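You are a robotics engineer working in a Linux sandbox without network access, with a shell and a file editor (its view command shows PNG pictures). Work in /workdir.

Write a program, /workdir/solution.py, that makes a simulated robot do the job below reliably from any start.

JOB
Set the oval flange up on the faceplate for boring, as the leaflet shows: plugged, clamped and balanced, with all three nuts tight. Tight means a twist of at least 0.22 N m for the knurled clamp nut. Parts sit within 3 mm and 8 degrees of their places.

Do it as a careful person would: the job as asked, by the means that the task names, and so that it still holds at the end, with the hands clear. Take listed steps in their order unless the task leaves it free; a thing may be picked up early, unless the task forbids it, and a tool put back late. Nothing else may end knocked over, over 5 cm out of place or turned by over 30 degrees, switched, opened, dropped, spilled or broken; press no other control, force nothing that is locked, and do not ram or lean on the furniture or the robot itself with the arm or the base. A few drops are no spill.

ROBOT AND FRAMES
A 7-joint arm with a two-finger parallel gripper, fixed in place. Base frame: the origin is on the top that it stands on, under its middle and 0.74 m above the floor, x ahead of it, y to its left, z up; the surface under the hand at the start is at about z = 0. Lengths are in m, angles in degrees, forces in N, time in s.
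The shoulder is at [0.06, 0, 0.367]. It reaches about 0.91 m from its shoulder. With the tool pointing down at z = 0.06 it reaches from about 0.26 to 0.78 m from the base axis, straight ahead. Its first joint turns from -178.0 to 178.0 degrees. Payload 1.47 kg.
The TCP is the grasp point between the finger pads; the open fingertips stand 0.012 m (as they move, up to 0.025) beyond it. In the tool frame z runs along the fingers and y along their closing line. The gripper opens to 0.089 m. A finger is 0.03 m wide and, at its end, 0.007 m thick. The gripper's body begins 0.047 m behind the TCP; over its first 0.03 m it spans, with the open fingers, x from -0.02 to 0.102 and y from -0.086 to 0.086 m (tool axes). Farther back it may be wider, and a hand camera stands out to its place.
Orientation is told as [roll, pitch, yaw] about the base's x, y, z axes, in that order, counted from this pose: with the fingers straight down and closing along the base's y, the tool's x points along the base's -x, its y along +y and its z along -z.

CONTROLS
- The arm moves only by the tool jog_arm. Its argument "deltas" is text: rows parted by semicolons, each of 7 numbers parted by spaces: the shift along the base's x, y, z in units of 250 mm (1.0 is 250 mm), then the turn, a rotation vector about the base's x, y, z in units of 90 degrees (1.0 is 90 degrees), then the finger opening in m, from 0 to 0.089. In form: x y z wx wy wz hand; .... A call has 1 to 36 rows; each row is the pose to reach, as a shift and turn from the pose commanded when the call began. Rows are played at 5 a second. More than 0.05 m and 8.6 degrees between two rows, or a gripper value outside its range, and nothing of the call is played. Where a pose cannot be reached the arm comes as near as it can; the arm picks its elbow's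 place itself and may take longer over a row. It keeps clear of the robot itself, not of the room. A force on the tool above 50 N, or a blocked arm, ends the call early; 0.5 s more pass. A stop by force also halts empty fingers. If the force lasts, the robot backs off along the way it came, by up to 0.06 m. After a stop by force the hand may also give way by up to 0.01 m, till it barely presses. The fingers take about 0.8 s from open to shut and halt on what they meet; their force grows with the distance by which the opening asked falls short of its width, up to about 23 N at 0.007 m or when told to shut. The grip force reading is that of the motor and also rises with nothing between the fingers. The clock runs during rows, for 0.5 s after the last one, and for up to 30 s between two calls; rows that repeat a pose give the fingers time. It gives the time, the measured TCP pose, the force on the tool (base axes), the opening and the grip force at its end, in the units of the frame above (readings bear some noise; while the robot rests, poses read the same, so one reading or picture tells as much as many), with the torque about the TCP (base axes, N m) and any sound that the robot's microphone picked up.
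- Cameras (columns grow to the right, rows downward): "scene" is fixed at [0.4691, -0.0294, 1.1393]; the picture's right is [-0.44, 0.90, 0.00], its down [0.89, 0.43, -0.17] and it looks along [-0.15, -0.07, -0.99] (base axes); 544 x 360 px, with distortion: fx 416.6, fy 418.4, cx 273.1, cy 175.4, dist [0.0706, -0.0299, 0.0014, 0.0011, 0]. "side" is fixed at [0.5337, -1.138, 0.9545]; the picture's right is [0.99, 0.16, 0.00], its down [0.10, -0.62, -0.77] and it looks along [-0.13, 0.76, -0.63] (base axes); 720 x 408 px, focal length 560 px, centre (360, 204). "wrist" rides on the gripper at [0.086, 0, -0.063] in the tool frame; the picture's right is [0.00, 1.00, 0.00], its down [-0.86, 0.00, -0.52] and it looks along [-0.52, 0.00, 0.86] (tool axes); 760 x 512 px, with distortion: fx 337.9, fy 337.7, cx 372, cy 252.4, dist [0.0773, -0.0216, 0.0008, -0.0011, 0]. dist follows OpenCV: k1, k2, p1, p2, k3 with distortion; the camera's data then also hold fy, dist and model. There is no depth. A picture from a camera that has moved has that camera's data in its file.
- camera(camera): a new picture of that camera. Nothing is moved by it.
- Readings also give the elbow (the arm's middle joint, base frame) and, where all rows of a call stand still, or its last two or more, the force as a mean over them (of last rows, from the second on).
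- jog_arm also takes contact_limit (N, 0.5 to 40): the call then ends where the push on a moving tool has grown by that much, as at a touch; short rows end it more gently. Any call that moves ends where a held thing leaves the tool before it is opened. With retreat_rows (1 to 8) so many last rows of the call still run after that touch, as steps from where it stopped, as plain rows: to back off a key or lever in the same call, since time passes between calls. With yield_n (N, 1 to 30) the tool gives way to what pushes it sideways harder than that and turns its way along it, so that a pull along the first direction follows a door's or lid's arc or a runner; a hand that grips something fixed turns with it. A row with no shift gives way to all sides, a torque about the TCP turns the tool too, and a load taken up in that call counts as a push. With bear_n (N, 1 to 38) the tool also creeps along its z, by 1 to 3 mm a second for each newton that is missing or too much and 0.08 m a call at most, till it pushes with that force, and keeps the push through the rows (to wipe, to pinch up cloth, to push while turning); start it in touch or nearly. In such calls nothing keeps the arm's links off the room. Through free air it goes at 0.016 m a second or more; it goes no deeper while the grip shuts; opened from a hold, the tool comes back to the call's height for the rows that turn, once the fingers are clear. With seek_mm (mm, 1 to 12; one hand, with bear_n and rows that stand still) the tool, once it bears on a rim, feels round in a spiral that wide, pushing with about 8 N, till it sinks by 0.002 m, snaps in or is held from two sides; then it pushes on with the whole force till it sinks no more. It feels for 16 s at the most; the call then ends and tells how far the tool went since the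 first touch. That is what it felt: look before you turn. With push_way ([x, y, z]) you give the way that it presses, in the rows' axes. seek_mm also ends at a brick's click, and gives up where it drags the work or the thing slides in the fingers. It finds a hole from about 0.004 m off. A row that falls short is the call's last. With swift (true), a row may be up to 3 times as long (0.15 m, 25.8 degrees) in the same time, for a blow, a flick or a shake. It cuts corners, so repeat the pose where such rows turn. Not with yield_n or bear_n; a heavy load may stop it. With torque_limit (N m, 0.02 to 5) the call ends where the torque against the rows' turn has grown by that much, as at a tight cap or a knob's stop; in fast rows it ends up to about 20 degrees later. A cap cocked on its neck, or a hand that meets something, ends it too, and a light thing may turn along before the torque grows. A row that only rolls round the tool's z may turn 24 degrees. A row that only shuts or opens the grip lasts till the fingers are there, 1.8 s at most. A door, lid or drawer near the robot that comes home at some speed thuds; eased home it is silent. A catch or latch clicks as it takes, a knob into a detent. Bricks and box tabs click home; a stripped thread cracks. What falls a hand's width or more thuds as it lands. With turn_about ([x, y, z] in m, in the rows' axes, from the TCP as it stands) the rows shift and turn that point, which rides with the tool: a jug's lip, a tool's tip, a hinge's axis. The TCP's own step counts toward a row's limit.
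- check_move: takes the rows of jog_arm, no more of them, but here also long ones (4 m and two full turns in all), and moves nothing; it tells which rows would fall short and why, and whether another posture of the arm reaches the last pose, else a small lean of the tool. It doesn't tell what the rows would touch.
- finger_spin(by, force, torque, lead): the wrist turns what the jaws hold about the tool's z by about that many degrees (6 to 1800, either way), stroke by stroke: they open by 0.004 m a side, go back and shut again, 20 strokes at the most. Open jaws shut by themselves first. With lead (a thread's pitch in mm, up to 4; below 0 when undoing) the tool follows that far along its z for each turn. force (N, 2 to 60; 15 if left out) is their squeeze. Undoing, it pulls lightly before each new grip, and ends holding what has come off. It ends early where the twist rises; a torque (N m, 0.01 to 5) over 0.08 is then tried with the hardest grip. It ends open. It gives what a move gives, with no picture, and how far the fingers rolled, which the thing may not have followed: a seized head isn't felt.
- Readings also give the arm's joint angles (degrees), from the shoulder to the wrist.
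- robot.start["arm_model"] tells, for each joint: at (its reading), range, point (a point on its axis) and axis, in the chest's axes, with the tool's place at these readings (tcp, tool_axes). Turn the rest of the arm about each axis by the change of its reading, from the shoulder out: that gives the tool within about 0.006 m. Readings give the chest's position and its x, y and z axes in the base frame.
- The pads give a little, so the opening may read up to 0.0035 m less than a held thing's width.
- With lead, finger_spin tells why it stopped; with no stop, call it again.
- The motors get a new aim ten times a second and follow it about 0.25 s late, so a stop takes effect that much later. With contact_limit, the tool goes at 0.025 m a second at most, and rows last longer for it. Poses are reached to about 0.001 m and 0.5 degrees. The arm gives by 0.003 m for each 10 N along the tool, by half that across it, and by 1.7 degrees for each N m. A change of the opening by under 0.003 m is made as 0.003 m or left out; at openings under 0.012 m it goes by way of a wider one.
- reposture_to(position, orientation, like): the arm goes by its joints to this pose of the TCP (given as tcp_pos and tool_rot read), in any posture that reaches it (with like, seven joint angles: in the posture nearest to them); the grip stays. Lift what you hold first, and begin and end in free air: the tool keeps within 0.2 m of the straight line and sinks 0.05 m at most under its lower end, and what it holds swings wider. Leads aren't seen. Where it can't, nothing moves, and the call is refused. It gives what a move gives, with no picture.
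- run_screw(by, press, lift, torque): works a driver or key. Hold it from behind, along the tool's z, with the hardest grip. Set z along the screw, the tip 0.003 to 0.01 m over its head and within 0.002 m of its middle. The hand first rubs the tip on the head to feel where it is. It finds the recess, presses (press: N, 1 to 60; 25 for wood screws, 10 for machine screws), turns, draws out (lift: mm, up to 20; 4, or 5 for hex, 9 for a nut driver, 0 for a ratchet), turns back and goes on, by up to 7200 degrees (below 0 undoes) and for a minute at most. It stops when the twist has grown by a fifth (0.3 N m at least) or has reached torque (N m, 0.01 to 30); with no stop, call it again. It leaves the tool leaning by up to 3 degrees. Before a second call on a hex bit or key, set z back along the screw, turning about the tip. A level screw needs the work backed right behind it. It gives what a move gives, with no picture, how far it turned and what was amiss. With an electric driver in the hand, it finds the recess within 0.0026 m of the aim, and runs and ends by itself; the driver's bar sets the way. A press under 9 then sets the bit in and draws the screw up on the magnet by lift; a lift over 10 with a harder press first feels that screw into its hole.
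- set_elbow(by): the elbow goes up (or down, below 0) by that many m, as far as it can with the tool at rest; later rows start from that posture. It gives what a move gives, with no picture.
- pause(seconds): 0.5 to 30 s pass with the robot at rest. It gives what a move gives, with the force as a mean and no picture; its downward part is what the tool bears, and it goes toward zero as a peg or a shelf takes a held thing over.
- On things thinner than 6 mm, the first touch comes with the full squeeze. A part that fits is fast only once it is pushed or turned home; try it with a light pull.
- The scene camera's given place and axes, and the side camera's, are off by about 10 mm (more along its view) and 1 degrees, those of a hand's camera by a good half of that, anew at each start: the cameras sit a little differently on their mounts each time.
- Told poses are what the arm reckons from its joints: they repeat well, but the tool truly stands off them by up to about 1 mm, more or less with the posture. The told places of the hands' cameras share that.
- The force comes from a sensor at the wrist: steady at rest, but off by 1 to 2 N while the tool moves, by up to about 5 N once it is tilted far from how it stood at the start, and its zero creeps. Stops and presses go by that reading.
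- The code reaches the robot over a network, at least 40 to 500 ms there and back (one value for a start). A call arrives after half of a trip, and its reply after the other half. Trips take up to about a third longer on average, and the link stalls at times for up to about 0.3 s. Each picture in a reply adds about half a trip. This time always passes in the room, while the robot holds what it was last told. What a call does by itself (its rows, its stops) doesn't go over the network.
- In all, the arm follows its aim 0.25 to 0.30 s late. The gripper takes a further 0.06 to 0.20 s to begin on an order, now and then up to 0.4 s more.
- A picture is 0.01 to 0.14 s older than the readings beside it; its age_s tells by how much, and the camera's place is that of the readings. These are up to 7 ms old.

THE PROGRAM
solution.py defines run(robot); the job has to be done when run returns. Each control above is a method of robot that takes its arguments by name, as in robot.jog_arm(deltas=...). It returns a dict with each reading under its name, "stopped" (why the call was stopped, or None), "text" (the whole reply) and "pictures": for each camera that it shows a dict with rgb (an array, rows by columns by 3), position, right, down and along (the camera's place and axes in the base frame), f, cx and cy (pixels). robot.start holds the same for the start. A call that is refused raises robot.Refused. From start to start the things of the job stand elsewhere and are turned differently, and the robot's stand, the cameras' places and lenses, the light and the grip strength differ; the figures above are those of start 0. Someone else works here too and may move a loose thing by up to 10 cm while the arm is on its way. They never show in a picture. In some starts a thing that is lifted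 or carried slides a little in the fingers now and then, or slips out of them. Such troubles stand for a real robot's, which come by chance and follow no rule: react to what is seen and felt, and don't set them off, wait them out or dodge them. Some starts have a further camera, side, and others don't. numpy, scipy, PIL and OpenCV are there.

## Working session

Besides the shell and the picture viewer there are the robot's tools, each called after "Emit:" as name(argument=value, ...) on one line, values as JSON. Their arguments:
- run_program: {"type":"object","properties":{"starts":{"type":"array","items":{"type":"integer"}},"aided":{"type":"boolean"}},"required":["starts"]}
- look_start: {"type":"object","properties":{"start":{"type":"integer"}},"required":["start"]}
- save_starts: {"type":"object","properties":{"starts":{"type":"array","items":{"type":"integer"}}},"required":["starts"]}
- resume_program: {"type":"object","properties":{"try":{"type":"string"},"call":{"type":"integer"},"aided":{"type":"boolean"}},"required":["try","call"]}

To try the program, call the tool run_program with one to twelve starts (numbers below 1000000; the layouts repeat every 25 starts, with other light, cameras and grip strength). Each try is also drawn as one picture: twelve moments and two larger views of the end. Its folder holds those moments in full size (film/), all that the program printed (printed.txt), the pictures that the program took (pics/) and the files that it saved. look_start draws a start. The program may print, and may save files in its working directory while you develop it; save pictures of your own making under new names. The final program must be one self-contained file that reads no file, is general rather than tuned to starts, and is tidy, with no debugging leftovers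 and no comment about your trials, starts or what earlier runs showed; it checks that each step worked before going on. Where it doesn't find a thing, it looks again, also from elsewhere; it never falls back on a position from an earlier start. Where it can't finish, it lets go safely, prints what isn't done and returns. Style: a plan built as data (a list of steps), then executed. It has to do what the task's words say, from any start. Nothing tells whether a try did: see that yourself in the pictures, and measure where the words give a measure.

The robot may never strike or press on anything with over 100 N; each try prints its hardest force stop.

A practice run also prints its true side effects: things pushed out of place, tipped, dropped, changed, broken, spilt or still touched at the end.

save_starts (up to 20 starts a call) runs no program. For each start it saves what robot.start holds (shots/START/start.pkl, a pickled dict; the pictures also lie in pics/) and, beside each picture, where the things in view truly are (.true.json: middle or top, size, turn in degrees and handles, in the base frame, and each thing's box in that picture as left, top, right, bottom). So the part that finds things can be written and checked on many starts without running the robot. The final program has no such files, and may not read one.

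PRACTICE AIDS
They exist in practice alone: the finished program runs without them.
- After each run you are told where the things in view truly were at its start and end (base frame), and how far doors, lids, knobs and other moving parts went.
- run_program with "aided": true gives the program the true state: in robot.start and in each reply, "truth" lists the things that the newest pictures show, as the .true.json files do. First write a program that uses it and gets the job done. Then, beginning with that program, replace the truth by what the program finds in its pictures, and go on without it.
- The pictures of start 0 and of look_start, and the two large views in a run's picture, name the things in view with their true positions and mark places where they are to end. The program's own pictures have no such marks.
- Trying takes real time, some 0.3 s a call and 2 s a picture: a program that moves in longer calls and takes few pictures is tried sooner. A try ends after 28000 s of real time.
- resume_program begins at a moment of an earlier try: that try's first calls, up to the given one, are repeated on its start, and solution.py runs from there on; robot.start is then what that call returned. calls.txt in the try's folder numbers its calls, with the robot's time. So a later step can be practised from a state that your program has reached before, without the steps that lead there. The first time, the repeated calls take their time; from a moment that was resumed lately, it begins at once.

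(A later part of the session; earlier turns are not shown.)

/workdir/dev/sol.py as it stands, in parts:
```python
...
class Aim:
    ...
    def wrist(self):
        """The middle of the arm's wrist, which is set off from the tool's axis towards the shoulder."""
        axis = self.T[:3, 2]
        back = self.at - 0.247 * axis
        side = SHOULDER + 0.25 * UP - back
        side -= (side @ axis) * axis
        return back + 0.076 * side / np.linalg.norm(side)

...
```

Emit:
run_program(starts=[517,518,519,520,521,522,523])

```text
start 517: the program ran to its end; ended at 1106 s after 377 calls; force stops 0; side effects: none; picture: runs/036_start517/film.png
truly, at the start (base frame, m): oval flange middle [0.38, 0.161, 0.014], turned 160.0 degrees; locating bush middle [0.201, 0.356, 0.011], turned 51.0 degrees; rest button middle [0.351, -0.201, 0.011], turned 36.0 degrees; red locating plug middle [0.485, 0.273, 0.021], turned -125.0 degrees; heel post middle [0.252, -0.041, 0.021], turned -77.0 degrees; blue strap clamp middle [0.348, 0.329, 0.005], turned 155.0 degrees; locating bush middle [0.484, 0.121, 0.011], turned -68.0 degrees; rest button middle [0.302, -0.078, 0.011], turned -141.0 degrees; red locating plug middle [0.437, 0.257, 0.021], turned -110.0 degrees; heel post middle [0.338, 0.259, 0.021], turned 76.0 degrees; blue strap clamp middle [0.174, 0.218, 0.005], turned 140.0 degrees; large balance weight middle [0.694, -0.153, 0.007], turned -142.0 degrees; small balance weight middle [0.536, -0.228, 0.007], turned -136.0 degrees; thick clamp washer middle [0.594, -0.195, 0.023], turned -38.0 degrees; thick clamp washer middle [0.632, -0.224, 0.023], turned -38.0 degrees; thick clamp washer middle [0.67, -0.254, 0.023], turned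 -38.0 degrees
truly, at the end (base frame, m): oval flange middle [0.505, -0.116, 0.07], turned 135.0 degrees; locating bush middle [0.534, -0.144, 0.045], turned 41.0 degrees; rest button middle [0.494, -0.129, 0.045], turned 97.0 degrees; red locating plug middle [0.534, -0.144, 0.067], turned 150.0 degrees; heel post middle [0.558, -0.064, 0.055], turned -77.0 degrees; blue strap clamp middle [0.542, -0.081, 0.073], turned -45.0 degrees; locating bush middle [0.478, -0.088, 0.045], turned -62.0 degrees; rest button middle [0.517, -0.104, 0.045], turned -78.0 degrees; red locating plug middle [0.477, -0.088, 0.067], turned -170.0 degrees; blue strap clamp middle [0.47, -0.152, 0.073], turned 134.0 degrees; large balance weight middle [0.427, -0.037, 0.053], turned -146.0 degrees; small balance weight middle [0.427, -0.037, 0.067], turned -142.0 degrees; thick clamp washer middle [0.537, -0.086, 0.081], turned 26.0 degrees; thick clamp washer middle [0.474, -0.147, 0.081], turned 24.0 degrees; thick clamp washer middle [0.426, -0.037, 0.076], turned -34.0 degrees; knurled clamp nut middle [0.537, -0.085, 0.092], turned 33.0 degrees
The flange is set up, and all three nuts are tight.

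start 518: the program ran to its end; ended at 1045 s after 334 calls; force stops 0; side effects: none; picture: runs/036_start518/film.png
truly, at the start (base frame, m): oval flange middle [0.52, 0.071, 0.014], turned -45.0 degrees; locating bush middle [0.36, 0.331, 0.011], turned 13.0 degrees; rest button middle [0.438, 0.067, 0.011], turned -33.0 degrees; red locating plug middle [0.225, -0.12, 0.021], turned 72.0 degrees; heel post middle [0.378, -0.017, 0.021], turned -36.0 degrees; blue strap clamp middle [0.462, 0.355, 0.005], turned 129.0 degrees; locating bush middle [0.44, 0.145, 0.011], turned 88.0 degrees; rest button middle [0.409, 0.041, 0.011], turned -82.0 degrees; red locating plug middle [0.304, 0.197, 0.021], turned -175.0 degrees; heel post middle [0.617, -0.056, 0.021], turned -95.0 degrees; blue strap clamp middle [0.393, 0.23, 0.005], turned -86.0 degrees; large balance weight middle [0.36, -0.261, 0.007], turned 59.0 degrees; small balance weight middle [0.71, -0.175, 0.007], turned 50.0 degrees; thick clamp washer middle [0.517, -0.21, 0.023], turned -26.0 degrees; thick clamp washer middle [0.56, -0.231, 0.023], turned -26.0 degrees; thick clamp washer middle [0.603, -0.252, 0.023], turned -26.0 degrees
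truly, at the end (base frame, m): oval flange middle [0.506, -0.117, 0.07], turned -45.0 degrees; locating bush middle [0.477, -0.088, 0.045], turned 8.0 degrees; rest button middle [0.518, -0.105, 0.045], turned -13.0 degrees; red locating plug middle [0.534, -0.145, 0.067], turned 67.0 degrees; heel post middle [0.453, -0.169, 0.055], turned -131.0 degrees; blue strap clamp middle [0.47, -0.152, 0.073], turned 135.0 degrees; locating bush middle [0.534, -0.144, 0.045], turned 83.0 degrees; rest button middle [0.494, -0.128, 0.045], turned -62.0 degrees; red locating plug middle [0.478, -0.088, 0.067], turned 115.0 degrees; heel post middle [0.558, -0.064, 0.055], turned -55.0 degrees; blue strap clamp middle [0.542, -0.08, 0.073], turned -45.0 degrees; large balance weight middle [0.427, -0.038, 0.053], turned 54.0 degrees; small balance weight middle [0.427, -0.037, 0.067], turned 54.0 degrees; thick clamp washer middle [0.475, -0.148, 0.081], turned 89.0 degrees; thick clamp washer middle [0.427, -0.037, 0.076], turned -23.0 degrees; thick clamp washer middle [0.537, -0.086, 0.081], turned 38.0 degrees
The flange is set up, and all three nuts are tight.

start 519: the program ran to its end; ended at 1195 s after 354 calls; force stops 0; side effects: none; picture: runs/036_start519/film.png
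truly, at the start (base frame, m): oval flange middle [0.244, 0.32, 0.014], turned -145.0 degrees; locating bush middle [0.353, 0.257, 0.011], turned 143.0 degrees; rest button middle [0.152, -0.026, 0.011], turned 74.0 degrees; red locating plug middle [0.074, 0.41, 0.021], turned 141.0 degrees; heel post middle [0.308, 0.427, 0.031], turned -134.0 degrees; blue strap clamp middle [0.296, 0.456, 0.005], turned -138.0 degrees; locating bush middle [0.237, 0.506, 0.011], turned 59.0 degrees; rest button middle [0.268, 0.192, 0.011], turned -21.0 degrees; red locating plug middle [0.409, 0.194, 0.021], turned 53.0 degrees; heel post middle [0.315, 0.231, 0.021], turned 64.0 degrees; blue strap clamp middle [0.195, 0.396, 0.005], turned -95.0 degrees; large balance weight middle [0.259, -0.132, 0.007], turned 160.0 degrees; small balance weight middle [0.512, 0.072, 0.007], turned -45.0 degrees; thick clamp washer middle [0.426, -0.154, 0.023], turned -14.0 degrees; thick clamp washer middle [0.473, -0.165, 0.023], turned -14.0 degrees; thick clamp washer middle [0.519, -0.177, 0.023], turned -14.0 degrees
truly, at the end (base frame, m): oval flange middle [0.365, 0.026, 0.07], turned 135.0 degrees; locating bush middle [0.336, 0.054, 0.045], turned 148.0 degrees; rest button middle [0.352, 0.013, 0.045], turned 131.0 degrees; red locating plug middle [0.393, -0.003, 0.067], turned 21.0 degrees; heel post middle [0.417, 0.077, 0.055], turned -135.0 degrees; blue strap clamp middle [0.328, -0.01, 0.073], turned 135.0 degrees; locating bush middle [0.393, -0.003, 0.045], turned 50.0 degrees; rest button middle [0.377, 0.037, 0.045], turned -22.0 degrees; red locating plug middle [0.336, 0.054, 0.067], turned -7.0 degrees; heel post middle [0.312, -0.027, 0.055], turned 69.0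 degrees; blue strap clamp middle [0.401, 0.061, 0.073], turned -46.0 degrees; large balance weight middle [0.284, 0.104, 0.053], turned -155.0 degrees; small balance weight middle [0.285, 0.104, 0.067], turned -39.0 degrees; thick clamp washer middle [0.333, -0.006, 0.081], turned 50.0 degrees; thick clamp washer middle [0.395, 0.055, 0.08], turned 47.0 degrees; thick clamp washer middle [0.285, 0.104, 0.076], turned -10.0 degrees
flange: the oval flange has left the fingers
The flange is set up, and all three nuts are tight.

start 520: the program ran to its end; ended at 1292 s after 419 calls; force stops 0; side effects: none; picture: runs/036_start520/film.png
truly, at the start (base frame, m): oval flange middle [0.433, 0.056, 0.014], turned -32.0 degrees; locating bush middle [0.232, 0.244, 0.011], turned 140.0 degrees; rest button middle [0.358, -0.081, 0.011], turned 57.0 degrees; red locating plug middle [0.542, -0.027, 0.021], turned -50.0 degrees; heel post middle [0.313, -0.221, 0.021], turned -37.0 degrees; blue strap clamp middle [0.358, 0.242, 0.005], turned -9.0 degrees; locating bush middle [0.324, 0.174, 0.011], turned -15.0 degrees; rest button middle [0.289, -0.181, 0.011], turned 118.0 degrees; red locating plug middle [0.404, 0.171, 0.021], turned 15.0 degrees; heel post middle [0.476, -0.282, 0.021], turned 25.0 degrees; blue strap clamp middle [0.257, 0.235, 0.005], turned -43.0 degrees; large balance weight middle [0.795, -0.281, 0.007], turned 91.0 degrees; small balance weight middle [0.606, -0.482, 0.007], turned -139.0 degrees; thick clamp washer middle [0.579, -0.269, 0.023], turned -62.0 degrees; thick clamp washer middle [0.602, -0.311, 0.023], turned -62.0 degrees; thick clamp washer middle [0.625, -0.353, 0.023], turned -62.0 degrees
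truly, at the end (base frame, m): oval flange middle [0.506, -0.187, 0.07], turned -45.0 degrees; locating bush middle [0.534, -0.216, 0.045], turned 135.0 degrees; rest button middle [0.494, -0.199, 0.045], turned 108.0 degrees; red locating plug middle [0.478, -0.159, 0.067], turned -81.0 degrees; heel post middle [0.453, -0.239, 0.055], turned 32.0 degrees; blue strap clamp middle [0.542, -0.151, 0.073], turned -45.0 degrees; locating bush middle [0.477, -0.159, 0.045], turned -15.0 degrees; rest button middle [0.518, -0.175, 0.045], turned -172.0 degrees; red locating plug middle [0.535, -0.216, 0.067], turned -45.0 degrees; heel post middle [0.558, -0.135, 0.055], turned 130.0 degrees; blue strap clamp middle [0.469, -0.223, 0.073], turned 134.0 degrees; large balance weight middle [0.426, -0.109, 0.053], turned 6.0 degrees; small balance weight middle [0.426, -0.108, 0.067], turned -144.0 degrees; thick clamp washer middle [0.536, -0.156, 0.081], turned 52.0 degrees; thick clamp washer middle [0.475, -0.218, 0.081], turned 8.0 degrees; thick clamp washer middle [0.427, -0.109, 0.076], turned -66.0 degrees
first clamp washer: the clamp washer has left the fingers
first clamp washer: the clamp washer cannot be gripped as it lies
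weight washer: the clamp washer is not where it was
The flange is set up, and all three nuts are tight.

start 521: the program ran to its end; ended at 1332 s after 426 calls; force stops 0; side effects: none; picture: runs/036_start521/film.png
truly, at the start (base frame, m): oval flange middle [0.43, 0.088, 0.014], turned -40.0 degrees; locating bush middle [0.406, 0.196, 0.011], turned -99.0 degrees; rest button middle [0.508, -0.013, 0.011], turned -144.0 degrees; red locating plug middle [0.426, 0.295, 0.021], turned -122.0 degrees; heel post middle [0.304, 0.181, 0.021], turned -112.0 degrees; blue strap clamp middle [0.337, 0.189, 0.005], turned 141.0 degrees; locating bush middle [0.375, -0.034, 0.011], turned 111.0 degrees; rest button middle [0.359, -0.115, 0.011], turned 7.0 degrees; red locating plug middle [0.337, 0.12, 0.009], turned -42.0 degrees; heel post middle [0.327, -0.03, 0.01], turned -30.0 degrees; blue strap clamp middle [0.209, 0.217, 0.005], turned -108.0 degrees; large balance weight middle [0.612, -0.117, 0.007], turned -162.0 degrees; small balance weight middle [0.397, -0.427, 0.007], turned -114.0 degrees; thick clamp washer middle [0.662, -0.274, 0.023], turned -51.0 degrees; thick clamp washer middle [0.693, -0.311, 0.023], turned -51.0 degrees; thick clamp washer middle [0.723, -0.348, 0.023], turned -51.0 degrees
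truly, at the end (base frame, m): oval flange middle [0.505, -0.187, 0.07], turned -45.0 degrees; locating bush middle [0.534, -0.216, 0.045], turned -99.0 degrees; rest button middle [0.518, -0.175, 0.045], turned -114.0 degrees; red locating plug middle [0.478, -0.158, 0.067], turned 167.0 degrees; heel post middle [0.558, -0.135, 0.055], turned -122.0 degrees; blue strap clamp middle [0.542, -0.151, 0.073], turned -46.0 degrees; locating bush middle [0.477, -0.159, 0.045], turned 105.0 degrees; rest button middle [0.494, -0.2, 0.045], turned 73.0 degrees; red locating plug middle [0.534, -0.215, 0.067], turned -41.0 degrees; heel post middle [0.453, -0.239, 0.055], turned 135.0 degrees; blue strap clamp middle [0.47, -0.223, 0.073], turned 134.0 degrees; large balance weight middle [0.426, -0.108, 0.053], turned -162.0 degrees; small balance weight middle [0.426, -0.108, 0.067], turned -110.0 degrees; thick clamp washer middle [0.537, -0.157, 0.08], turned 10.0 degrees; thick clamp washer middle [0.474, -0.218, 0.081], turned 18.0 degrees; thick clamp washer middle [0.426, -0.108, 0.076], turned -52.0 degrees
second rest button: the rest button is not where it was
second strap: the strap clamp is not where it was
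The flange is set up, and all three nuts are tight.

start 522: the program ran to its end; ended at 1306 s after 384 calls; force stops 0; side effects: none; picture: runs/036_start522/film.png
truly, at the start (base frame, m): oval flange middle [0.328, 0.153, 0.014], turned 149.0 degrees; locating bush middle [0.229, 0.225, 0.011], turned -151.0 degrees; rest button middle [0.408, 0.299, 0.011], turned 113.0 degrees; red locating plug middle [0.21, 0.371, 0.021], turned 96.0 degrees; heel post middle [0.274, 0.257, 0.021], turned 62.0 degrees; blue strap clamp middle [0.445, 0.034, 0.005], turned 48.0 degrees; locating bush middle [0.119, 0.329, 0.011], turned 129.0 degrees; rest button middle [0.377, 0.03, 0.011], turned -153.0 degrees; red locating plug middle [0.224, -0.213, 0.021], turned 90.0 degrees; heel post middle [0.171, 0.233, 0.021], turned -35.0 degrees; blue strap clamp middle [0.311, 0.398, 0.005], turned 146.0 degrees; large balance weight middle [0.551, -0.367, 0.007], turned 106.0 degrees; small balance weight middle [0.573, -0.057, 0.007], turned 141.0 degrees; thick clamp washer middle [0.594, -0.218, 0.023], turned -44.0 degrees; thick clamp washer middle [0.629, -0.251, 0.023], turned -44.0 degrees; thick clamp washer middle [0.663, -0.284, 0.023], turned -44.0 degrees
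truly, at the end (base frame, m): oval flange middle [0.435, -0.116, 0.07], turned 135.0 degrees; locating bush middle [0.407, -0.088, 0.045], turned -157.0 degrees; red locating plug middle [0.407, -0.088, 0.067], turned -5.0 degrees; heel post middle [0.487, -0.064, 0.055], turned 57.0 degrees; blue strap clamp middle [0.399, -0.153, 0.073], turned 135.0 degrees; locating bush middle [0.463, -0.145, 0.045], turned 109.0 degrees; red locating plug middle [0.463, -0.145, 0.067], turned 95.0 degrees; heel post middle [0.383, -0.169, 0.055], turned -59.0 degrees; blue strap clamp middle [0.471, -0.081, 0.073], turned -45.0 degrees; large balance weight middle [0.356, -0.037, 0.053], turned 101.0 degrees; small balance weight middle [0.355, -0.037, 0.067], turned 135.0 degrees; thick clamp washer middle [0.467, -0.086, 0.081], turned 21.0 degrees; thick clamp washer middle [0.404, -0.148, 0.081], turned 22.0 degrees; thick clamp washer middle [0.355, -0.038, 0.076], turned -43.0 degrees; knurled clamp nut middle [0.404, -0.148, 0.092], turned 79.0 degrees; knurled clamp nut middle [0.466, -0.085, 0.092], turned -104.0 degrees
second strap: the strap clamp cannot be gripped as it lies
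second strap: the strap clamp cannot be gripped as it lies
The flange is set up, and all three nuts are tight.

start 523: the program ran to its end; ended at 1221 s after 369 calls; force stops 0; side effects: none; picture: runs/036_start523/film.png
truly, at the start (base frame, m): oval flange middle [0.352, 0.208, 0.014], turned -23.0 degrees; locating bush middle [0.155, 0.431, 0.011], turned 50.0 degrees; rest button middle [0.281, -0.038, 0.011], turned 42.0 degrees; red locating plug middle [0.191, 0.363, 0.021], turned -26.0 degrees; heel post middle [0.344, 0.35, 0.021], turned 97.0 degrees; blue strap clamp middle [0.282, 0.406, 0.005], turned -34.0 degrees; locating bush middle [0.205, -0.061, 0.011], turned 39.0 degrees; rest button middle [0.446, 0.153, 0.011], turned 157.0 degrees; red locating plug middle [0.307, 0.057, 0.021], turned 21.0 degrees; heel post middle [0.244, -0.097, 0.021], turned -107.0 degrees; blue strap clamp middle [0.115, 0.321, 0.005], turned 57.0 degrees; large balance weight middle [0.638, -0.105, 0.007], turned -81.0 degrees; small balance weight middle [0.74, -0.192, 0.007], turned -151.0 degrees; thick clamp washer middle [0.536, -0.124, 0.023], turned -41.0 degrees; thick clamp washer middle [0.572, -0.156, 0.023], turned -41.0 degrees; thick clamp washer middle [0.608, -0.187, 0.023], turned -41.0 degrees
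truly, at the end (base frame, m): oval flange middle [0.435, -0.046, 0.07], turned -45.0 degrees; locating bush middle [0.407, -0.018, 0.045], turned 45.0 degrees; rest button middle [0.423, -0.058, 0.045], turned 77.0 degrees; red locating plug middle [0.464, -0.074, 0.067], turned -129.0 degrees; heel post middle [0.382, -0.098, 0.055], turned 99.0 degrees; blue strap clamp middle [0.472, -0.01, 0.073], turned -45.0 degrees; locating bush middle [0.463, -0.074, 0.045], turned 45.0 degrees; rest button middle [0.447, -0.034, 0.045], turned -86.0 degrees; red locating plug middle [0.407, -0.018, 0.067], turned 17.0 degrees; heel post middle [0.487, 0.006, 0.055], turned -62.0 degrees; blue strap clamp middle [0.399, -0.082, 0.073], turned 134.0 degrees; large balance weight middle [0.356, 0.033, 0.053], turned -85.0 degrees; small balance weight middle [0.356, 0.034, 0.067], turned 155.0 degrees; thick clamp washer middle [0.466, -0.015, 0.081], turned 14.0 degrees; thick clamp washer middle [0.403, -0.077, 0.081], turned 23.0 degrees; thick clamp washer middle [0.356, 0.034, 0.076], turned -37.0 degrees
first strap: the strap clamp has left the fingers
The flange is set up, and all three nuts are tight.
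```

```bash
cd /workdir/dev; ls ../runs/036_start517 ../runs/036_start517/film; tail -32 ../runs/036_start517/calls.txt | cut -c1-200; cat tw.sh
```

```text
../runs/036_start517:
calls.txt
film
film.png
pics
printed.txt
solution.py

../runs/036_start517/film:
00_0s.png
01_30s.png
02_87s.png
03_114s.png
04_144s.png
05_182s.png
06_251s.png
07_318s.png
08_399s.png
09_588s.png
10_894s.png
11_1106s.png
346 905.4 s check_move
347 909.8 s jog_arm
348 912.2 s jog_arm
349 912.2 s camera
350 912.4 s check_move
351 915.9 s jog_arm
352 916.0 s camera
353 916.1 s check_move
354 919.7 s jog_arm
355 919.7 s camera
356 920.4 s check_move
357 924.1 s jog_arm
358 925.1 s jog_arm
359 925.1 s camera
360 927.8 s jog_arm
361 929.7 s jog_arm
362 931.7 s jog_arm
363 931.8 s check_move
364 934.2 s jog_arm
365 934.2 s camera
366 936.3 s jog_arm
367 936.3 s camera
368 999.9 s finger_spin
369 1000.6 s jog_arm
370 1062.1 s finger_spin
371 1063.1 s jog_arm
372 1099.1 s finger_spin
373 1100.1 s jog_arm
374 1101.2 s jog_arm
375 1104.4 s jog_arm
376 1104.5 s camera
377 1105.8 s jog_arm
#!/bin/bash
cd /workdir/runs; for d in $1_*; do [ -f $d/log.txt ] && echo "$d: $(grep ' fin ' $d/log.txt | sed -E 's/.*fingers rolled: ([0-9.-]+).*strokes: ([0-9]+)(.*)/\1 \3/; s/\.0 / /; s/ \| stops so far.*//; s/ *\| stopped: it turns too hard, or the strokes slip, at about ([0-9.]+) N m.*/S\1;/; s/ *\| stopped: the twist at the wrist rose.*/R;/' | cut -c1-30 | tr '\n' ' ' | tr -s ' ') $(grep '^END' $d/log.txt | cut -d' ' -f2-7)"; done
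```

```bash
cd /workdir/dev; cat > ends.py <<'E'
import sys,glob,cv2,numpy as np
ims=[]
for d in sorted(glob.glob(f'/workdir/runs/{sys.argv[1]}_start*')):
    f=sorted(glob.glob(d+'/pics/*wrist.png'))[-1]; im=cv2.imread(f)[40:440,130:630]
    im=np.clip(im.astype(np.float32)*min(2.2,120/im.mean()),0,255).astype(np.uint8)
    cv2.putText(im,d.split('start')[-1],(5,25),0,.9,(0,255,0),2); ims.append(im)
while len(ims)%4: ims.append(ims[0]*0)
cv2.imwrite('/workdir/pics/ends.png',np.vstack([np.hstack(ims[i:i+4]) for i in range(0,len(ims),4)]))
E
python3 ends.py 036
```

```text
(no output)
```

View /workdir/pics/ends.png

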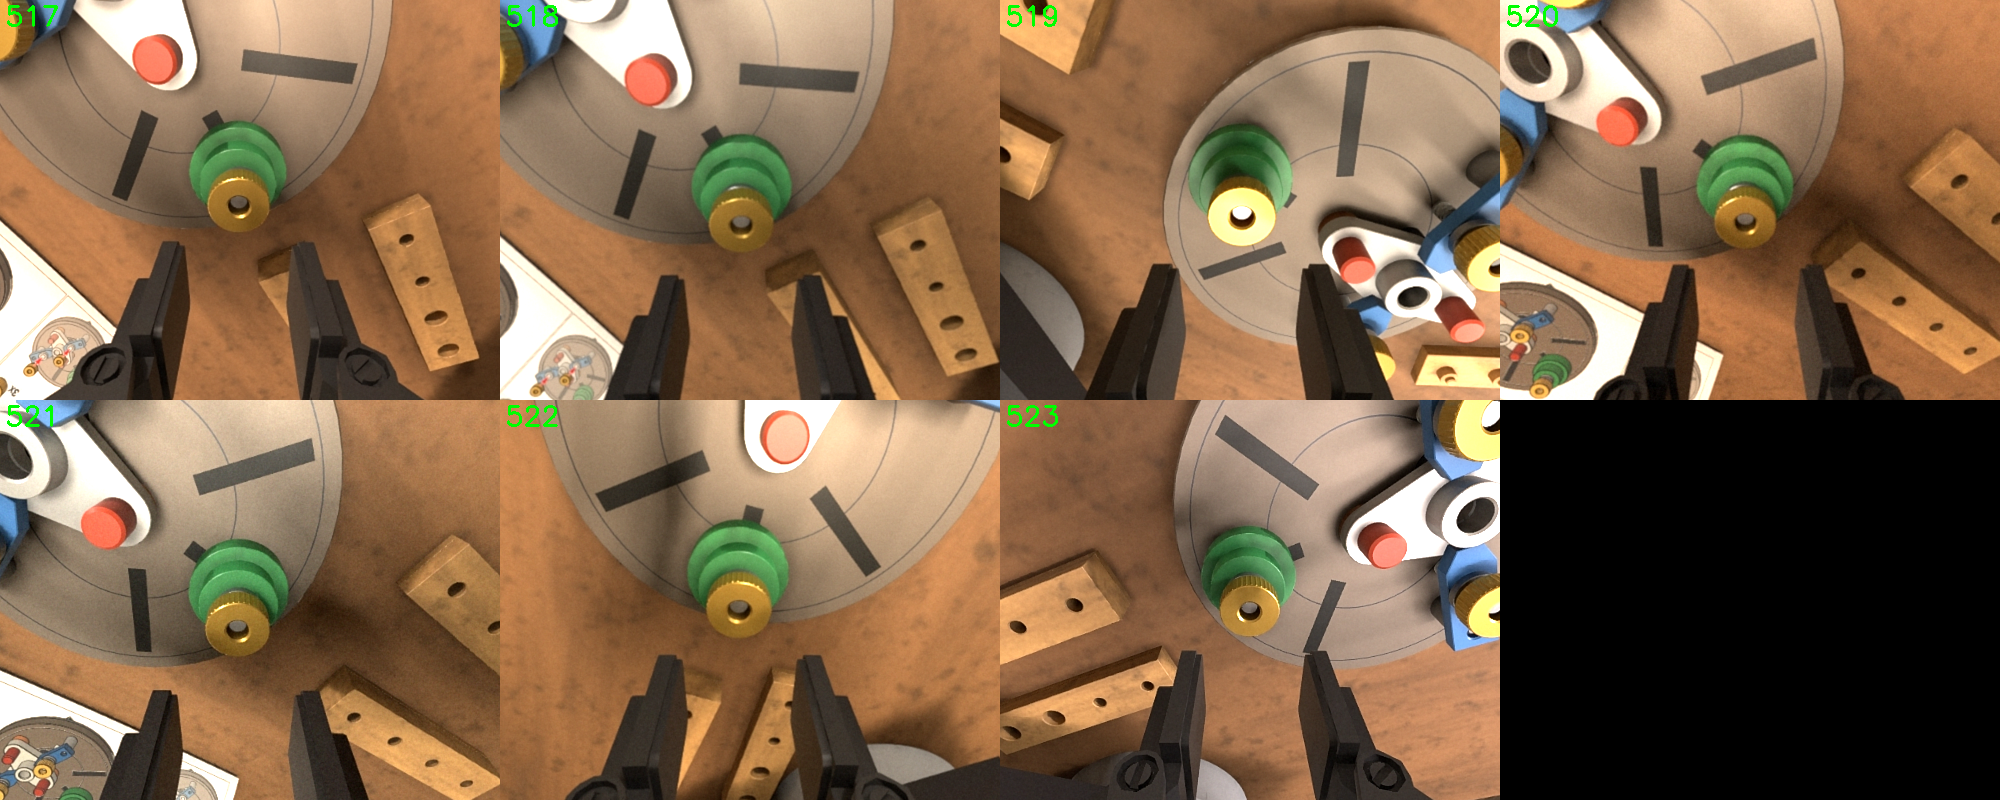

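View /workdir/runs/036_start522/film.png

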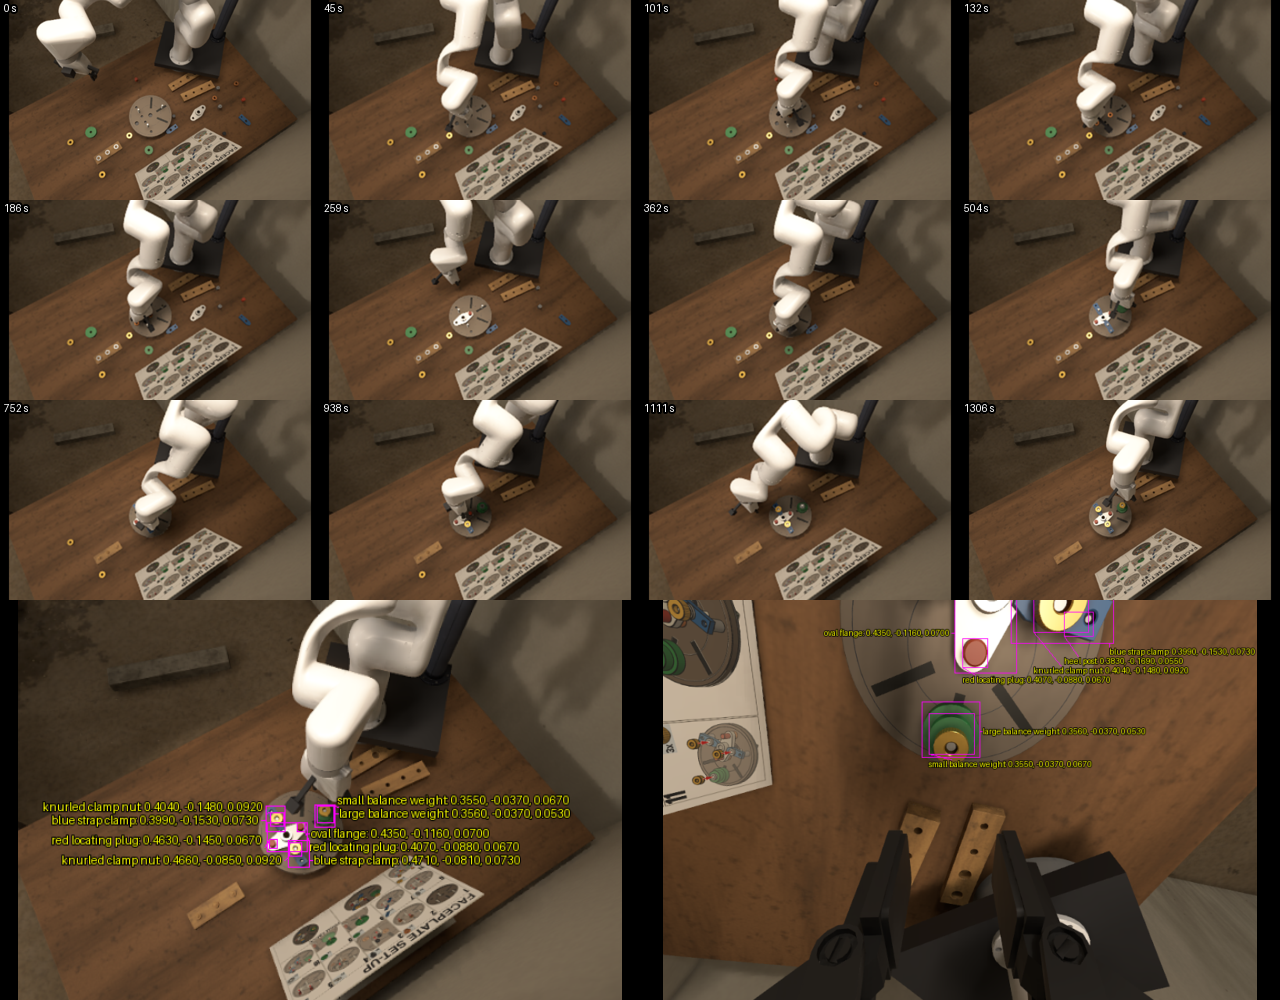

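Emit:
run_program(starts=[524,525,526,527,528,529,530])

```text
start 524: the program ran to its end; ended at 1218 s after 394 calls; force stops 0; side effects: none; picture: runs/037_start524/film.png
truly, at the start (base frame, m): oval flange middle [0.335, 0.124, 0.014], turned -61.0 degrees; locating bush middle [0.233, -0.1, 0.011], turned 170.0 degrees; rest button middle [0.219, -0.176, 0.011], turned -8.0 degrees; red locating plug middle [0.378, 0.399, 0.021], turned -25.0 degrees; heel post middle [0.316, 0.26, 0.021], turned -110.0 degrees; blue strap clamp middle [0.195, 0.281, 0.005], turned 126.0 degrees; locating bush middle [0.285, 0.064, 0.011], turned -60.0 degrees; rest button middle [0.41, 0.309, 0.011], turned 40.0 degrees; red locating plug middle [0.199, 0.384, 0.021], turned 118.0 degrees; heel post middle [0.237, 0.19, 0.01], turned 135.0 degrees; blue strap clamp middle [0.059, 0.304, 0.005], turned 126.0 degrees; large balance weight middle [0.543, -0.074, 0.007], turned 71.0 degrees; small balance weight middle [0.552, -0.407, 0.007], turned 28.0 degrees; thick clamp washer middle [0.48, -0.223, 0.023], turned -43.0 degrees; thick clamp washer middle [0.515, -0.256, 0.023], turned -43.0 degrees; thick clamp washer middle [0.55, -0.289, 0.023], turned -43.0 degrees
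truly, at the end (base frame, m): oval flange middle [0.399, -0.081, 0.07], turned -45.0 degrees; locating bush middle [0.427, -0.109, 0.045], turned 165.0 degrees; rest button middle [0.388, -0.094, 0.045], turned 71.0 degrees; red locating plug middle [0.428, -0.11, 0.067], turned -56.0 degrees; heel post middle [0.452, -0.029, 0.055], turned -116.0 degrees; blue strap clamp middle [0.436, -0.045, 0.073], turned -46.0 degrees; locating bush middle [0.371, -0.053, 0.045], turned -60.0 degrees; rest button middle [0.412, -0.069, 0.045], turned 29.0 degrees; red locating plug middle [0.371, -0.052, 0.067], turned 18.0 degrees; heel post middle [0.347, -0.133, 0.055], turned 101.0 degrees; blue strap clamp middle [0.364, -0.116, 0.073], turned 134.0 degrees; large balance weight middle [0.32, -0.001, 0.053], turned 66.0 degrees; small balance weight middle [0.32, -0.002, 0.067], turned 23.0 degrees; thick clamp washer middle [0.431, -0.051, 0.081], turned 32.0 degrees; thick clamp washer middle [0.368, -0.112, 0.081], turned 31.0 degrees; thick clamp washer middle [0.32, -0.002, 0.076], turned -42.0 degrees
outer plug: the locating plug has left the fingers
outer plug: the locating plug is not where it was
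The flange is set up, and all three nuts are tight.

start 525: the program ran to its end; ended at 1327 s after 435 calls; force stops 0; side effects: none; picture: runs/037_start525/film.png
truly, at the start (base frame, m): oval flange middle [0.416, 0.078, 0.014], turned -138.0 degrees; locating bush middle [0.159, 0.264, 0.011], turned -63.0 degrees; rest button middle [0.342, -0.206, 0.011], turned 26.0 degrees; red locating plug middle [0.27, -0.052, 0.021], turned -75.0 degrees; heel post middle [0.222, 0.242, 0.021], turned -21.0 degrees; blue strap clamp middle [0.289, 0.219, 0.005], turned 118.0 degrees; locating bush middle [0.336, 0.187, 0.011], turned 144.0 degrees; rest button middle [0.294, 0.144, 0.011], turned 160.0 degrees; red locating plug middle [0.254, -0.125, 0.021], turned 146.0 degrees; heel post middle [0.346, 0.274, 0.021], turned 38.0 degrees; blue strap clamp middle [0.256, 0.371, 0.005], turned 121.0 degrees; large balance weight middle [0.688, -0.21, 0.007], turned -70.0 degrees; small balance weight middle [0.545, -0.341, 0.007], turned 9.0 degrees; thick clamp washer middle [0.585, -0.246, 0.023], turned -46.0 degrees; thick clamp washer middle [0.619, -0.28, 0.023], turned -46.0 degrees; thick clamp washer middle [0.652, -0.315, 0.023], turned -46.0 degrees
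truly, at the end (base frame, m): oval flange middle [0.435, -0.116, 0.07], turned 135.0 degrees; locating bush middle [0.463, -0.145, 0.045], turned -73.0 degrees; rest button middle [0.447, -0.105, 0.045], turned 16.0 degrees; red locating plug middle [0.463, -0.144, 0.067], turned -95.0 degrees; heel post middle [0.383, -0.169, 0.055], turned -36.0 degrees; blue strap clamp middle [0.471, -0.081, 0.073], turned -46.0 degrees; locating bush middle [0.407, -0.088, 0.045], turned 144.0 degrees; rest button middle [0.423, -0.129, 0.045], turned -45.0 degrees; red locating plug middle [0.407, -0.088, 0.067], turned 145.0 degrees; heel post middle [0.488, -0.064, 0.055], turned 28.0 degrees; blue strap clamp middle [0.399, -0.152, 0.073], turned 135.0 degrees; large balance weight middle [0.356, -0.038, 0.053], turned -66.0 degrees; small balance weight middle [0.355, -0.037, 0.067], turned 4.0 degrees; thick clamp washer middle [0.467, -0.086, 0.08], turned 25.0 degrees; thick clamp washer middle [0.356, -0.037, 0.076], turned -48.0 degrees; thick clamp washer middle [0.403, -0.148, 0.081], turned 28.0 degrees
first rest button: the rest button is not where it was
second rest button: the rest button cannot be gripped as it lies
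The flange is set up, and all three nuts are tight.

start 526: the program ran to its end; ended at 1354 s after 417 calls; force stops 0; side effects: none; picture: runs/037_start526/film.png
truly, at the start (base frame, m): oval flange middle [0.417, -0.04, 0.014], turned 43.0 degrees; locating bush middle [0.482, 0.316, 0.011], turned 124.0 degrees; rest button middle [0.576, 0.034, 0.011], turned 25.0 degrees; red locating plug middle [0.517, 0.0, 0.021], turned 103.0 degrees; heel post middle [0.518, 0.055, 0.021], turned 36.0 degrees; blue strap clamp middle [0.395, 0.19, 0.005], turned -172.0 degrees; locating bush middle [0.266, -0.073, 0.011], turned 101.0 degrees; rest button middle [0.597, -0.213, 0.011], turned 118.0 degrees; red locating plug middle [0.353, -0.207, 0.021], turned -41.0 degrees; heel post middle [0.465, 0.181, 0.021], turned -152.0 degrees; blue strap clamp middle [0.277, 0.29, 0.005], turned -168.0 degrees; large balance weight middle [0.694, -0.155, 0.007], turned -54.0 degrees; small balance weight middle [0.476, -0.455, 0.007], turned -104.0 degrees; thick clamp washer middle [0.646, -0.295, 0.023], turned -35.0 degrees; thick clamp washer middle [0.685, -0.323, 0.023], turned -35.0 degrees; thick clamp washer middle [0.724, -0.351, 0.023], turned -35.0 degrees
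truly, at the end (base frame, m): oval flange middle [0.541, -0.152, 0.07], turned 135.0 degrees; locating bush middle [0.513, -0.123, 0.045], turned 129.0 degrees; rest button middle [0.553, -0.14, 0.045], turned 55.0 degrees; red locating plug middle [0.513, -0.123, 0.067], turned 103.0 degrees; heel post middle [0.489, -0.204, 0.055], turned 61.0 degrees; blue strap clamp middle [0.578, -0.116, 0.073], turned -46.0 degrees; locating bush middle [0.569, -0.18, 0.045], turned 105.0 degrees; rest button middle [0.529, -0.164, 0.045], turned -157.0 degrees; red locating plug middle [0.569, -0.18, 0.067], turned -46.0 degrees; heel post middle [0.594, -0.1, 0.055], turned -158.0 degrees; blue strap clamp middle [0.505, -0.187, 0.073], turned 135.0 degrees; large balance weight middle [0.461, -0.072, 0.053], turned -59.0 degrees; small balance weight middle [0.462, -0.072, 0.067], turned -99.0 degrees; thick clamp washer middle [0.573, -0.121, 0.08], turned 33.0 degrees; thick clamp washer middle [0.51, -0.183, 0.081], turned 38.0 degrees; thick clamp washer middle [0.462, -0.072, 0.076], turned -40.0 degrees
centre bush: the locating bush is not where it was
large weight: the large balance weight has left the fingers
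The flange is set up, and all three nuts are tight.

start 527: the program ran to its end; ended at 1308 s after 468 calls; force stops 0; side effects: none; picture: runs/037_start527/film.png
truly, at the start (base frame, m): oval flange middle [0.496, -0.004, 0.014], turned -56.0 degrees; locating bush middle [0.16, 0.012, 0.019], turned -35.0 degrees; rest button middle [0.478, 0.277, 0.011], turned 26.0 degrees; red locating plug middle [0.353, 0.097, 0.021], turned 57.0 degrees; heel post middle [0.248, -0.18, 0.021], turned -64.0 degrees; blue strap clamp middle [0.416, 0.211, 0.005], turned -22.0 degrees; locating bush middle [0.329, -0.212, 0.011], turned 133.0 degrees; rest button middle [0.322, -0.3, 0.011], turned 52.0 degrees; red locating plug middle [0.423, 0.128, 0.021], turned 134.0 degrees; heel post middle [0.264, 0.283, 0.021], turned 1.0 degrees; blue strap clamp middle [0.391, 0.313, 0.005], turned 172.0 degrees; large balance weight middle [0.494, -0.434, 0.007], turned 151.0 degrees; small balance weight middle [0.709, -0.256, 0.007], turned 166.0 degrees; thick clamp washer middle [0.552, -0.379, 0.023], turned -37.0 degrees; thick clamp washer middle [0.59, -0.408, 0.023], turned -37.0 degrees; thick clamp washer middle [0.628, -0.437, 0.023], turned -37.0 degrees
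truly, at the end (base frame, m): oval flange middle [0.505, -0.188, 0.07], turned -46.0 degrees; locating bush middle [0.534, -0.216, 0.045], turned -30.0 degrees; red locating plug middle [0.477, -0.159, 0.067], turned 6.0 degrees; heel post middle [0.453, -0.24, 0.055], turned -136.0 degrees; blue strap clamp middle [0.469, -0.224, 0.073], turned 134.0 degrees; locating bush middle [0.477, -0.159, 0.045], turned 128.0 degrees; rest button middle [0.494, -0.2, 0.045], turned 132.0 degrees; red locating plug middle [0.533, -0.216, 0.067], turned 70.0 degrees; heel post middle [0.558, -0.135, 0.055], turned -44.0 degrees; blue strap clamp middle [0.542, -0.152, 0.073], turned -46.0 degrees; large balance weight middle [0.426, -0.108, 0.053], turned 156.0 degrees; small balance weight middle [0.426, -0.109, 0.067], turned 171.0 degrees; thick clamp washer middle [0.537, -0.156, 0.081], turned 47.0 degrees; thick clamp washer middle [0.475, -0.218, 0.081], turned 48.0 degrees; thick clamp washer middle [0.427, -0.108, 0.076], turned -42.0 degrees; knurled clamp nut middle [0.474, -0.218, 0.092], turned 4.0 degrees
flange: the oval flange has left the fingers
flange: the oval flange is not where it was
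centre plug: the locating plug has left the fingers
first heel post: the heel post has left the fingers
The flange is set up, and all three nuts are tight.

start 528: the program ran to its end; ended at 1073 s after 347 calls; force stops 0; side effects: none; picture: runs/037_start528/film.png
truly, at the start (base frame, m): oval flange middle [0.457, 0.092, 0.014], turned 71.0 degrees; locating bush middle [0.392, -0.194, 0.011], turned -121.0 degrees; rest button middle [0.372, 0.174, 0.011], turned 147.0 degrees; red locating plug middle [0.37, -0.093, 0.021], turned -23.0 degrees; heel post middle [0.32, 0.257, 0.021], turned -36.0 degrees; blue strap clamp middle [0.499, 0.255, 0.005], turned -116.0 degrees; locating bush middle [0.413, 0.235, 0.011], turned 153.0 degrees; rest button middle [0.479, -0.331, 0.011], turned 15.0 degrees; red locating plug middle [0.264, 0.284, 0.021], turned 118.0 degrees; heel post middle [0.426, -0.003, 0.021], turned 129.0 degrees; blue strap clamp middle [0.34, 0.345, 0.005], turned 74.0 degrees; large balance weight middle [0.753, -0.242, 0.007], turned 42.0 degrees; small balance weight middle [0.821, -0.309, 0.007], turned 90.0 degrees; thick clamp washer middle [0.603, -0.282, 0.023], turned -72.0 degrees; thick clamp washer middle [0.618, -0.328, 0.023], turned -72.0 degrees; thick clamp washer middle [0.633, -0.373, 0.023], turned -72.0 degrees
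truly, at the end (base frame, m): oval flange middle [0.541, -0.152, 0.07], turned 135.0 degrees; locating bush middle [0.569, -0.18, 0.045], turned -116.0 degrees; rest button middle [0.553, -0.14, 0.045], turned 147.0 degrees; red locating plug middle [0.512, -0.123, 0.067], turned -33.0 degrees; heel post middle [0.489, -0.204, 0.055], turned -47.0 degrees; blue strap clamp middle [0.506, -0.188, 0.073], turned 135.0 degrees; locating bush middle [0.513, -0.123, 0.045], turned 153.0 degrees; rest button middle [0.529, -0.164, 0.045], turned 85.0 degrees; red locating plug middle [0.569, -0.18, 0.067], turned 38.0 degrees; heel post middle [0.593, -0.1, 0.055], turned 178.0 degrees; blue strap clamp middle [0.577, -0.116, 0.073], turned -45.0 degrees; large balance weight middle [0.462, -0.073, 0.053], turned 47.0 degrees; small balance weight middle [0.461, -0.073, 0.067], turned -176.0 degrees; thick clamp washer middle [0.573, -0.121, 0.081], turned 4.0 degrees; thick clamp washer middle [0.51, -0.183, 0.081], turned 4.0 degrees; thick clamp washer middle [0.462, -0.073, 0.076], turned -71.0 degrees
The flange is set up, and all three nuts are tight.

start 529: the program ran to its end; ended at 1334 s after 383 calls; force stops 0; side effects: none; picture: runs/037_start529/film.png
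truly, at the start (base frame, m): oval flange middle [0.482, 0.021, 0.014], turned 142.0 degrees; locating bush middle [0.385, 0.35, 0.011], turned 112.0 degrees; rest button middle [0.373, 0.281, 0.011], turned -100.0 degrees; red locating plug middle [0.339, 0.124, 0.021], turned -137.0 degrees; heel post middle [0.276, -0.002, 0.021], turned 19.0 degrees; blue strap clamp middle [0.016, 0.288, 0.005], turned -158.0 degrees; locating bush middle [0.312, 0.198, 0.011], turned 10.0 degrees; rest button middle [0.432, -0.274, 0.011], turned -4.0 degrees; red locating plug middle [0.422, 0.126, 0.021], turned 80.0 degrees; heel post middle [0.357, 0.231, 0.021], turned -135.0 degrees; blue strap clamp middle [0.373, 0.075, 0.005], turned 58.0 degrees; large balance weight middle [0.687, -0.184, 0.007], turned 67.0 degrees; small balance weight middle [0.387, -0.435, 0.007], turned 172.0 degrees; thick clamp washer middle [0.535, -0.22, 0.023], turned -18.0 degrees; thick clamp washer middle [0.58, -0.235, 0.023], turned -18.0 degrees; thick clamp washer middle [0.626, -0.25, 0.023], turned -18.0 degrees
truly, at the end (base frame, m): oval flange middle [0.436, -0.116, 0.07], turned 135.0 degrees; locating bush middle [0.464, -0.145, 0.045], turned 107.0 degrees; rest button middle [0.423, -0.129, 0.045], turned -170.0 degrees; red locating plug middle [0.464, -0.144, 0.067], turned 173.0 degrees; heel post middle [0.382, -0.169, 0.055], turned 64.0 degrees; blue strap clamp middle [0.399, -0.152, 0.073], turned 135.0 degrees; locating bush middle [0.407, -0.088, 0.045], turned 0.0 degrees; rest button middle [0.447, -0.104, 0.045], turned 66.0 degrees; red locating plug middle [0.407, -0.088, 0.067], turned 49.0 degrees; heel post middle [0.488, -0.064, 0.055], turned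 -140.0 degrees; blue strap clamp middle [0.472, -0.081, 0.073], turned -46.0 degrees; large balance weight middle [0.356, -0.037, 0.053], turned 72.0 degrees; small balance weight middle [0.355, -0.037, 0.067], turned 176.0 degrees; thick clamp washer middle [0.356, -0.038, 0.076], turned -16.0 degrees; thick clamp washer middle [0.466, -0.086, 0.08], turned 43.0 degrees; thick clamp washer middle [0.404, -0.148, 0.081], turned 47.0 degrees
The flange is set up, and all three nuts are tight.

start 530: the program ran to its end; ended at 1392 s after 404 calls; force stops 0; side effects: none; picture: runs/037_start530/film.png
truly, at the start (base frame, m): oval flange middle [0.32, -0.119, 0.014], turned -101.0 degrees; locating bush middle [0.099, -0.172, 0.011], turned 25.0 degrees; rest button middle [0.096, -0.309, 0.011], turned 96.0 degrees; red locating plug middle [0.531, 0.007, 0.021], turned 37.0 degrees; heel post middle [0.243, -0.142, 0.021], turned -12.0 degrees; blue strap clamp middle [0.377, 0.034, 0.005], turned -81.0 degrees; locating bush middle [0.513, 0.059, 0.011], turned -70.0 degrees; rest button middle [0.498, -0.036, 0.011], turned 175.0 degrees; red locating plug middle [0.338, -0.221, 0.021], turned 152.0 degrees; heel post middle [0.075, -0.355, 0.021], turned -155.0 degrees; blue strap clamp middle [0.381, 0.177, 0.005], turned -147.0 degrees; large balance weight middle [0.254, -0.681, 0.007], turned 71.0 degrees; small balance weight middle [0.339, -0.406, 0.007], turned -160.0 degrees; thick clamp washer middle [0.164, -0.509, 0.023], turned -83.0 degrees; thick clamp washer middle [0.17, -0.557, 0.023], turned -83.0 degrees; thick clamp washer middle [0.176, -0.604, 0.023], turned -83.0 degrees
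truly, at the end (base frame, m): oval flange middle [0.225, -0.339, 0.07], turned -90.0 degrees; locating bush middle [0.225, -0.38, 0.045], turned 30.0 degrees; rest button middle [0.242, -0.34, 0.045], turned 101.0 degrees; red locating plug middle [0.225, -0.3, 0.067], turned -39.0 degrees; heel post middle [0.151, -0.34, 0.055], turned -57.0 degrees; blue strap clamp middle [0.277, -0.34, 0.073], turned -91.0 degrees; locating bush middle [0.225, -0.3, 0.045], turned -80.0 degrees; rest button middle [0.208, -0.34, 0.045], turned 87.0 degrees; red locating plug middle [0.226, -0.38, 0.067], turned 67.0 degrees; heel post middle [0.299, -0.34, 0.055], turned -80.0 degrees; blue strap clamp middle [0.174, -0.339, 0.073], turned 89.0 degrees; large balance weight middle [0.224, -0.228, 0.053], turned -9.0 degrees; small balance weight middle [0.224, -0.228, 0.067], turned -159.0 degrees; thick clamp washer middle [0.225, -0.228, 0.076], turned -81.0 degrees; thick clamp washer middle [0.269, -0.341, 0.08], turned -6.0 degrees; thick clamp washer middle [0.181, -0.34, 0.081], turned -6.0 degrees
The flange is set up, and all three nuts are tight.
```

```bash
cd /workdir/dev; cat > ends2.py <<'E'
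import sys,glob,cv2,numpy as np
ims=[]
for d in sorted(sum((glob.glob(f'/workdir/runs/{r}_start*') for r in sys.argv[1:]),[])):
    im=cv2.imread(d+'/film.png')[600:1000]
    im=np.clip(im.astype(np.float32)*min(2.0,110/im.mean()),0,255).astype(np.uint8)
    im=cv2.resize(im,None,fx=.78,fy=.78,interpolation=cv2.INTER_AREA)
    cv2.putText(im,d.split('start')[-1],(5,25),0,.9,(0,255,0),2); ims.append(im)
while len(ims)%2: ims.append(ims[0]*0)
cv2.imwrite('/workdir/pics/ends.png',np.vstack([np.hstack(ims[i:i+2]) for i in range(0,len(ims),2)]))
E
python3 ends2.py 036; cp ../pics/ends.png ../pics/ends36.png; python3 ends2.py 037; cp ../pics/ends.png ../pics/ends37.png
```

```text
(no output)
```

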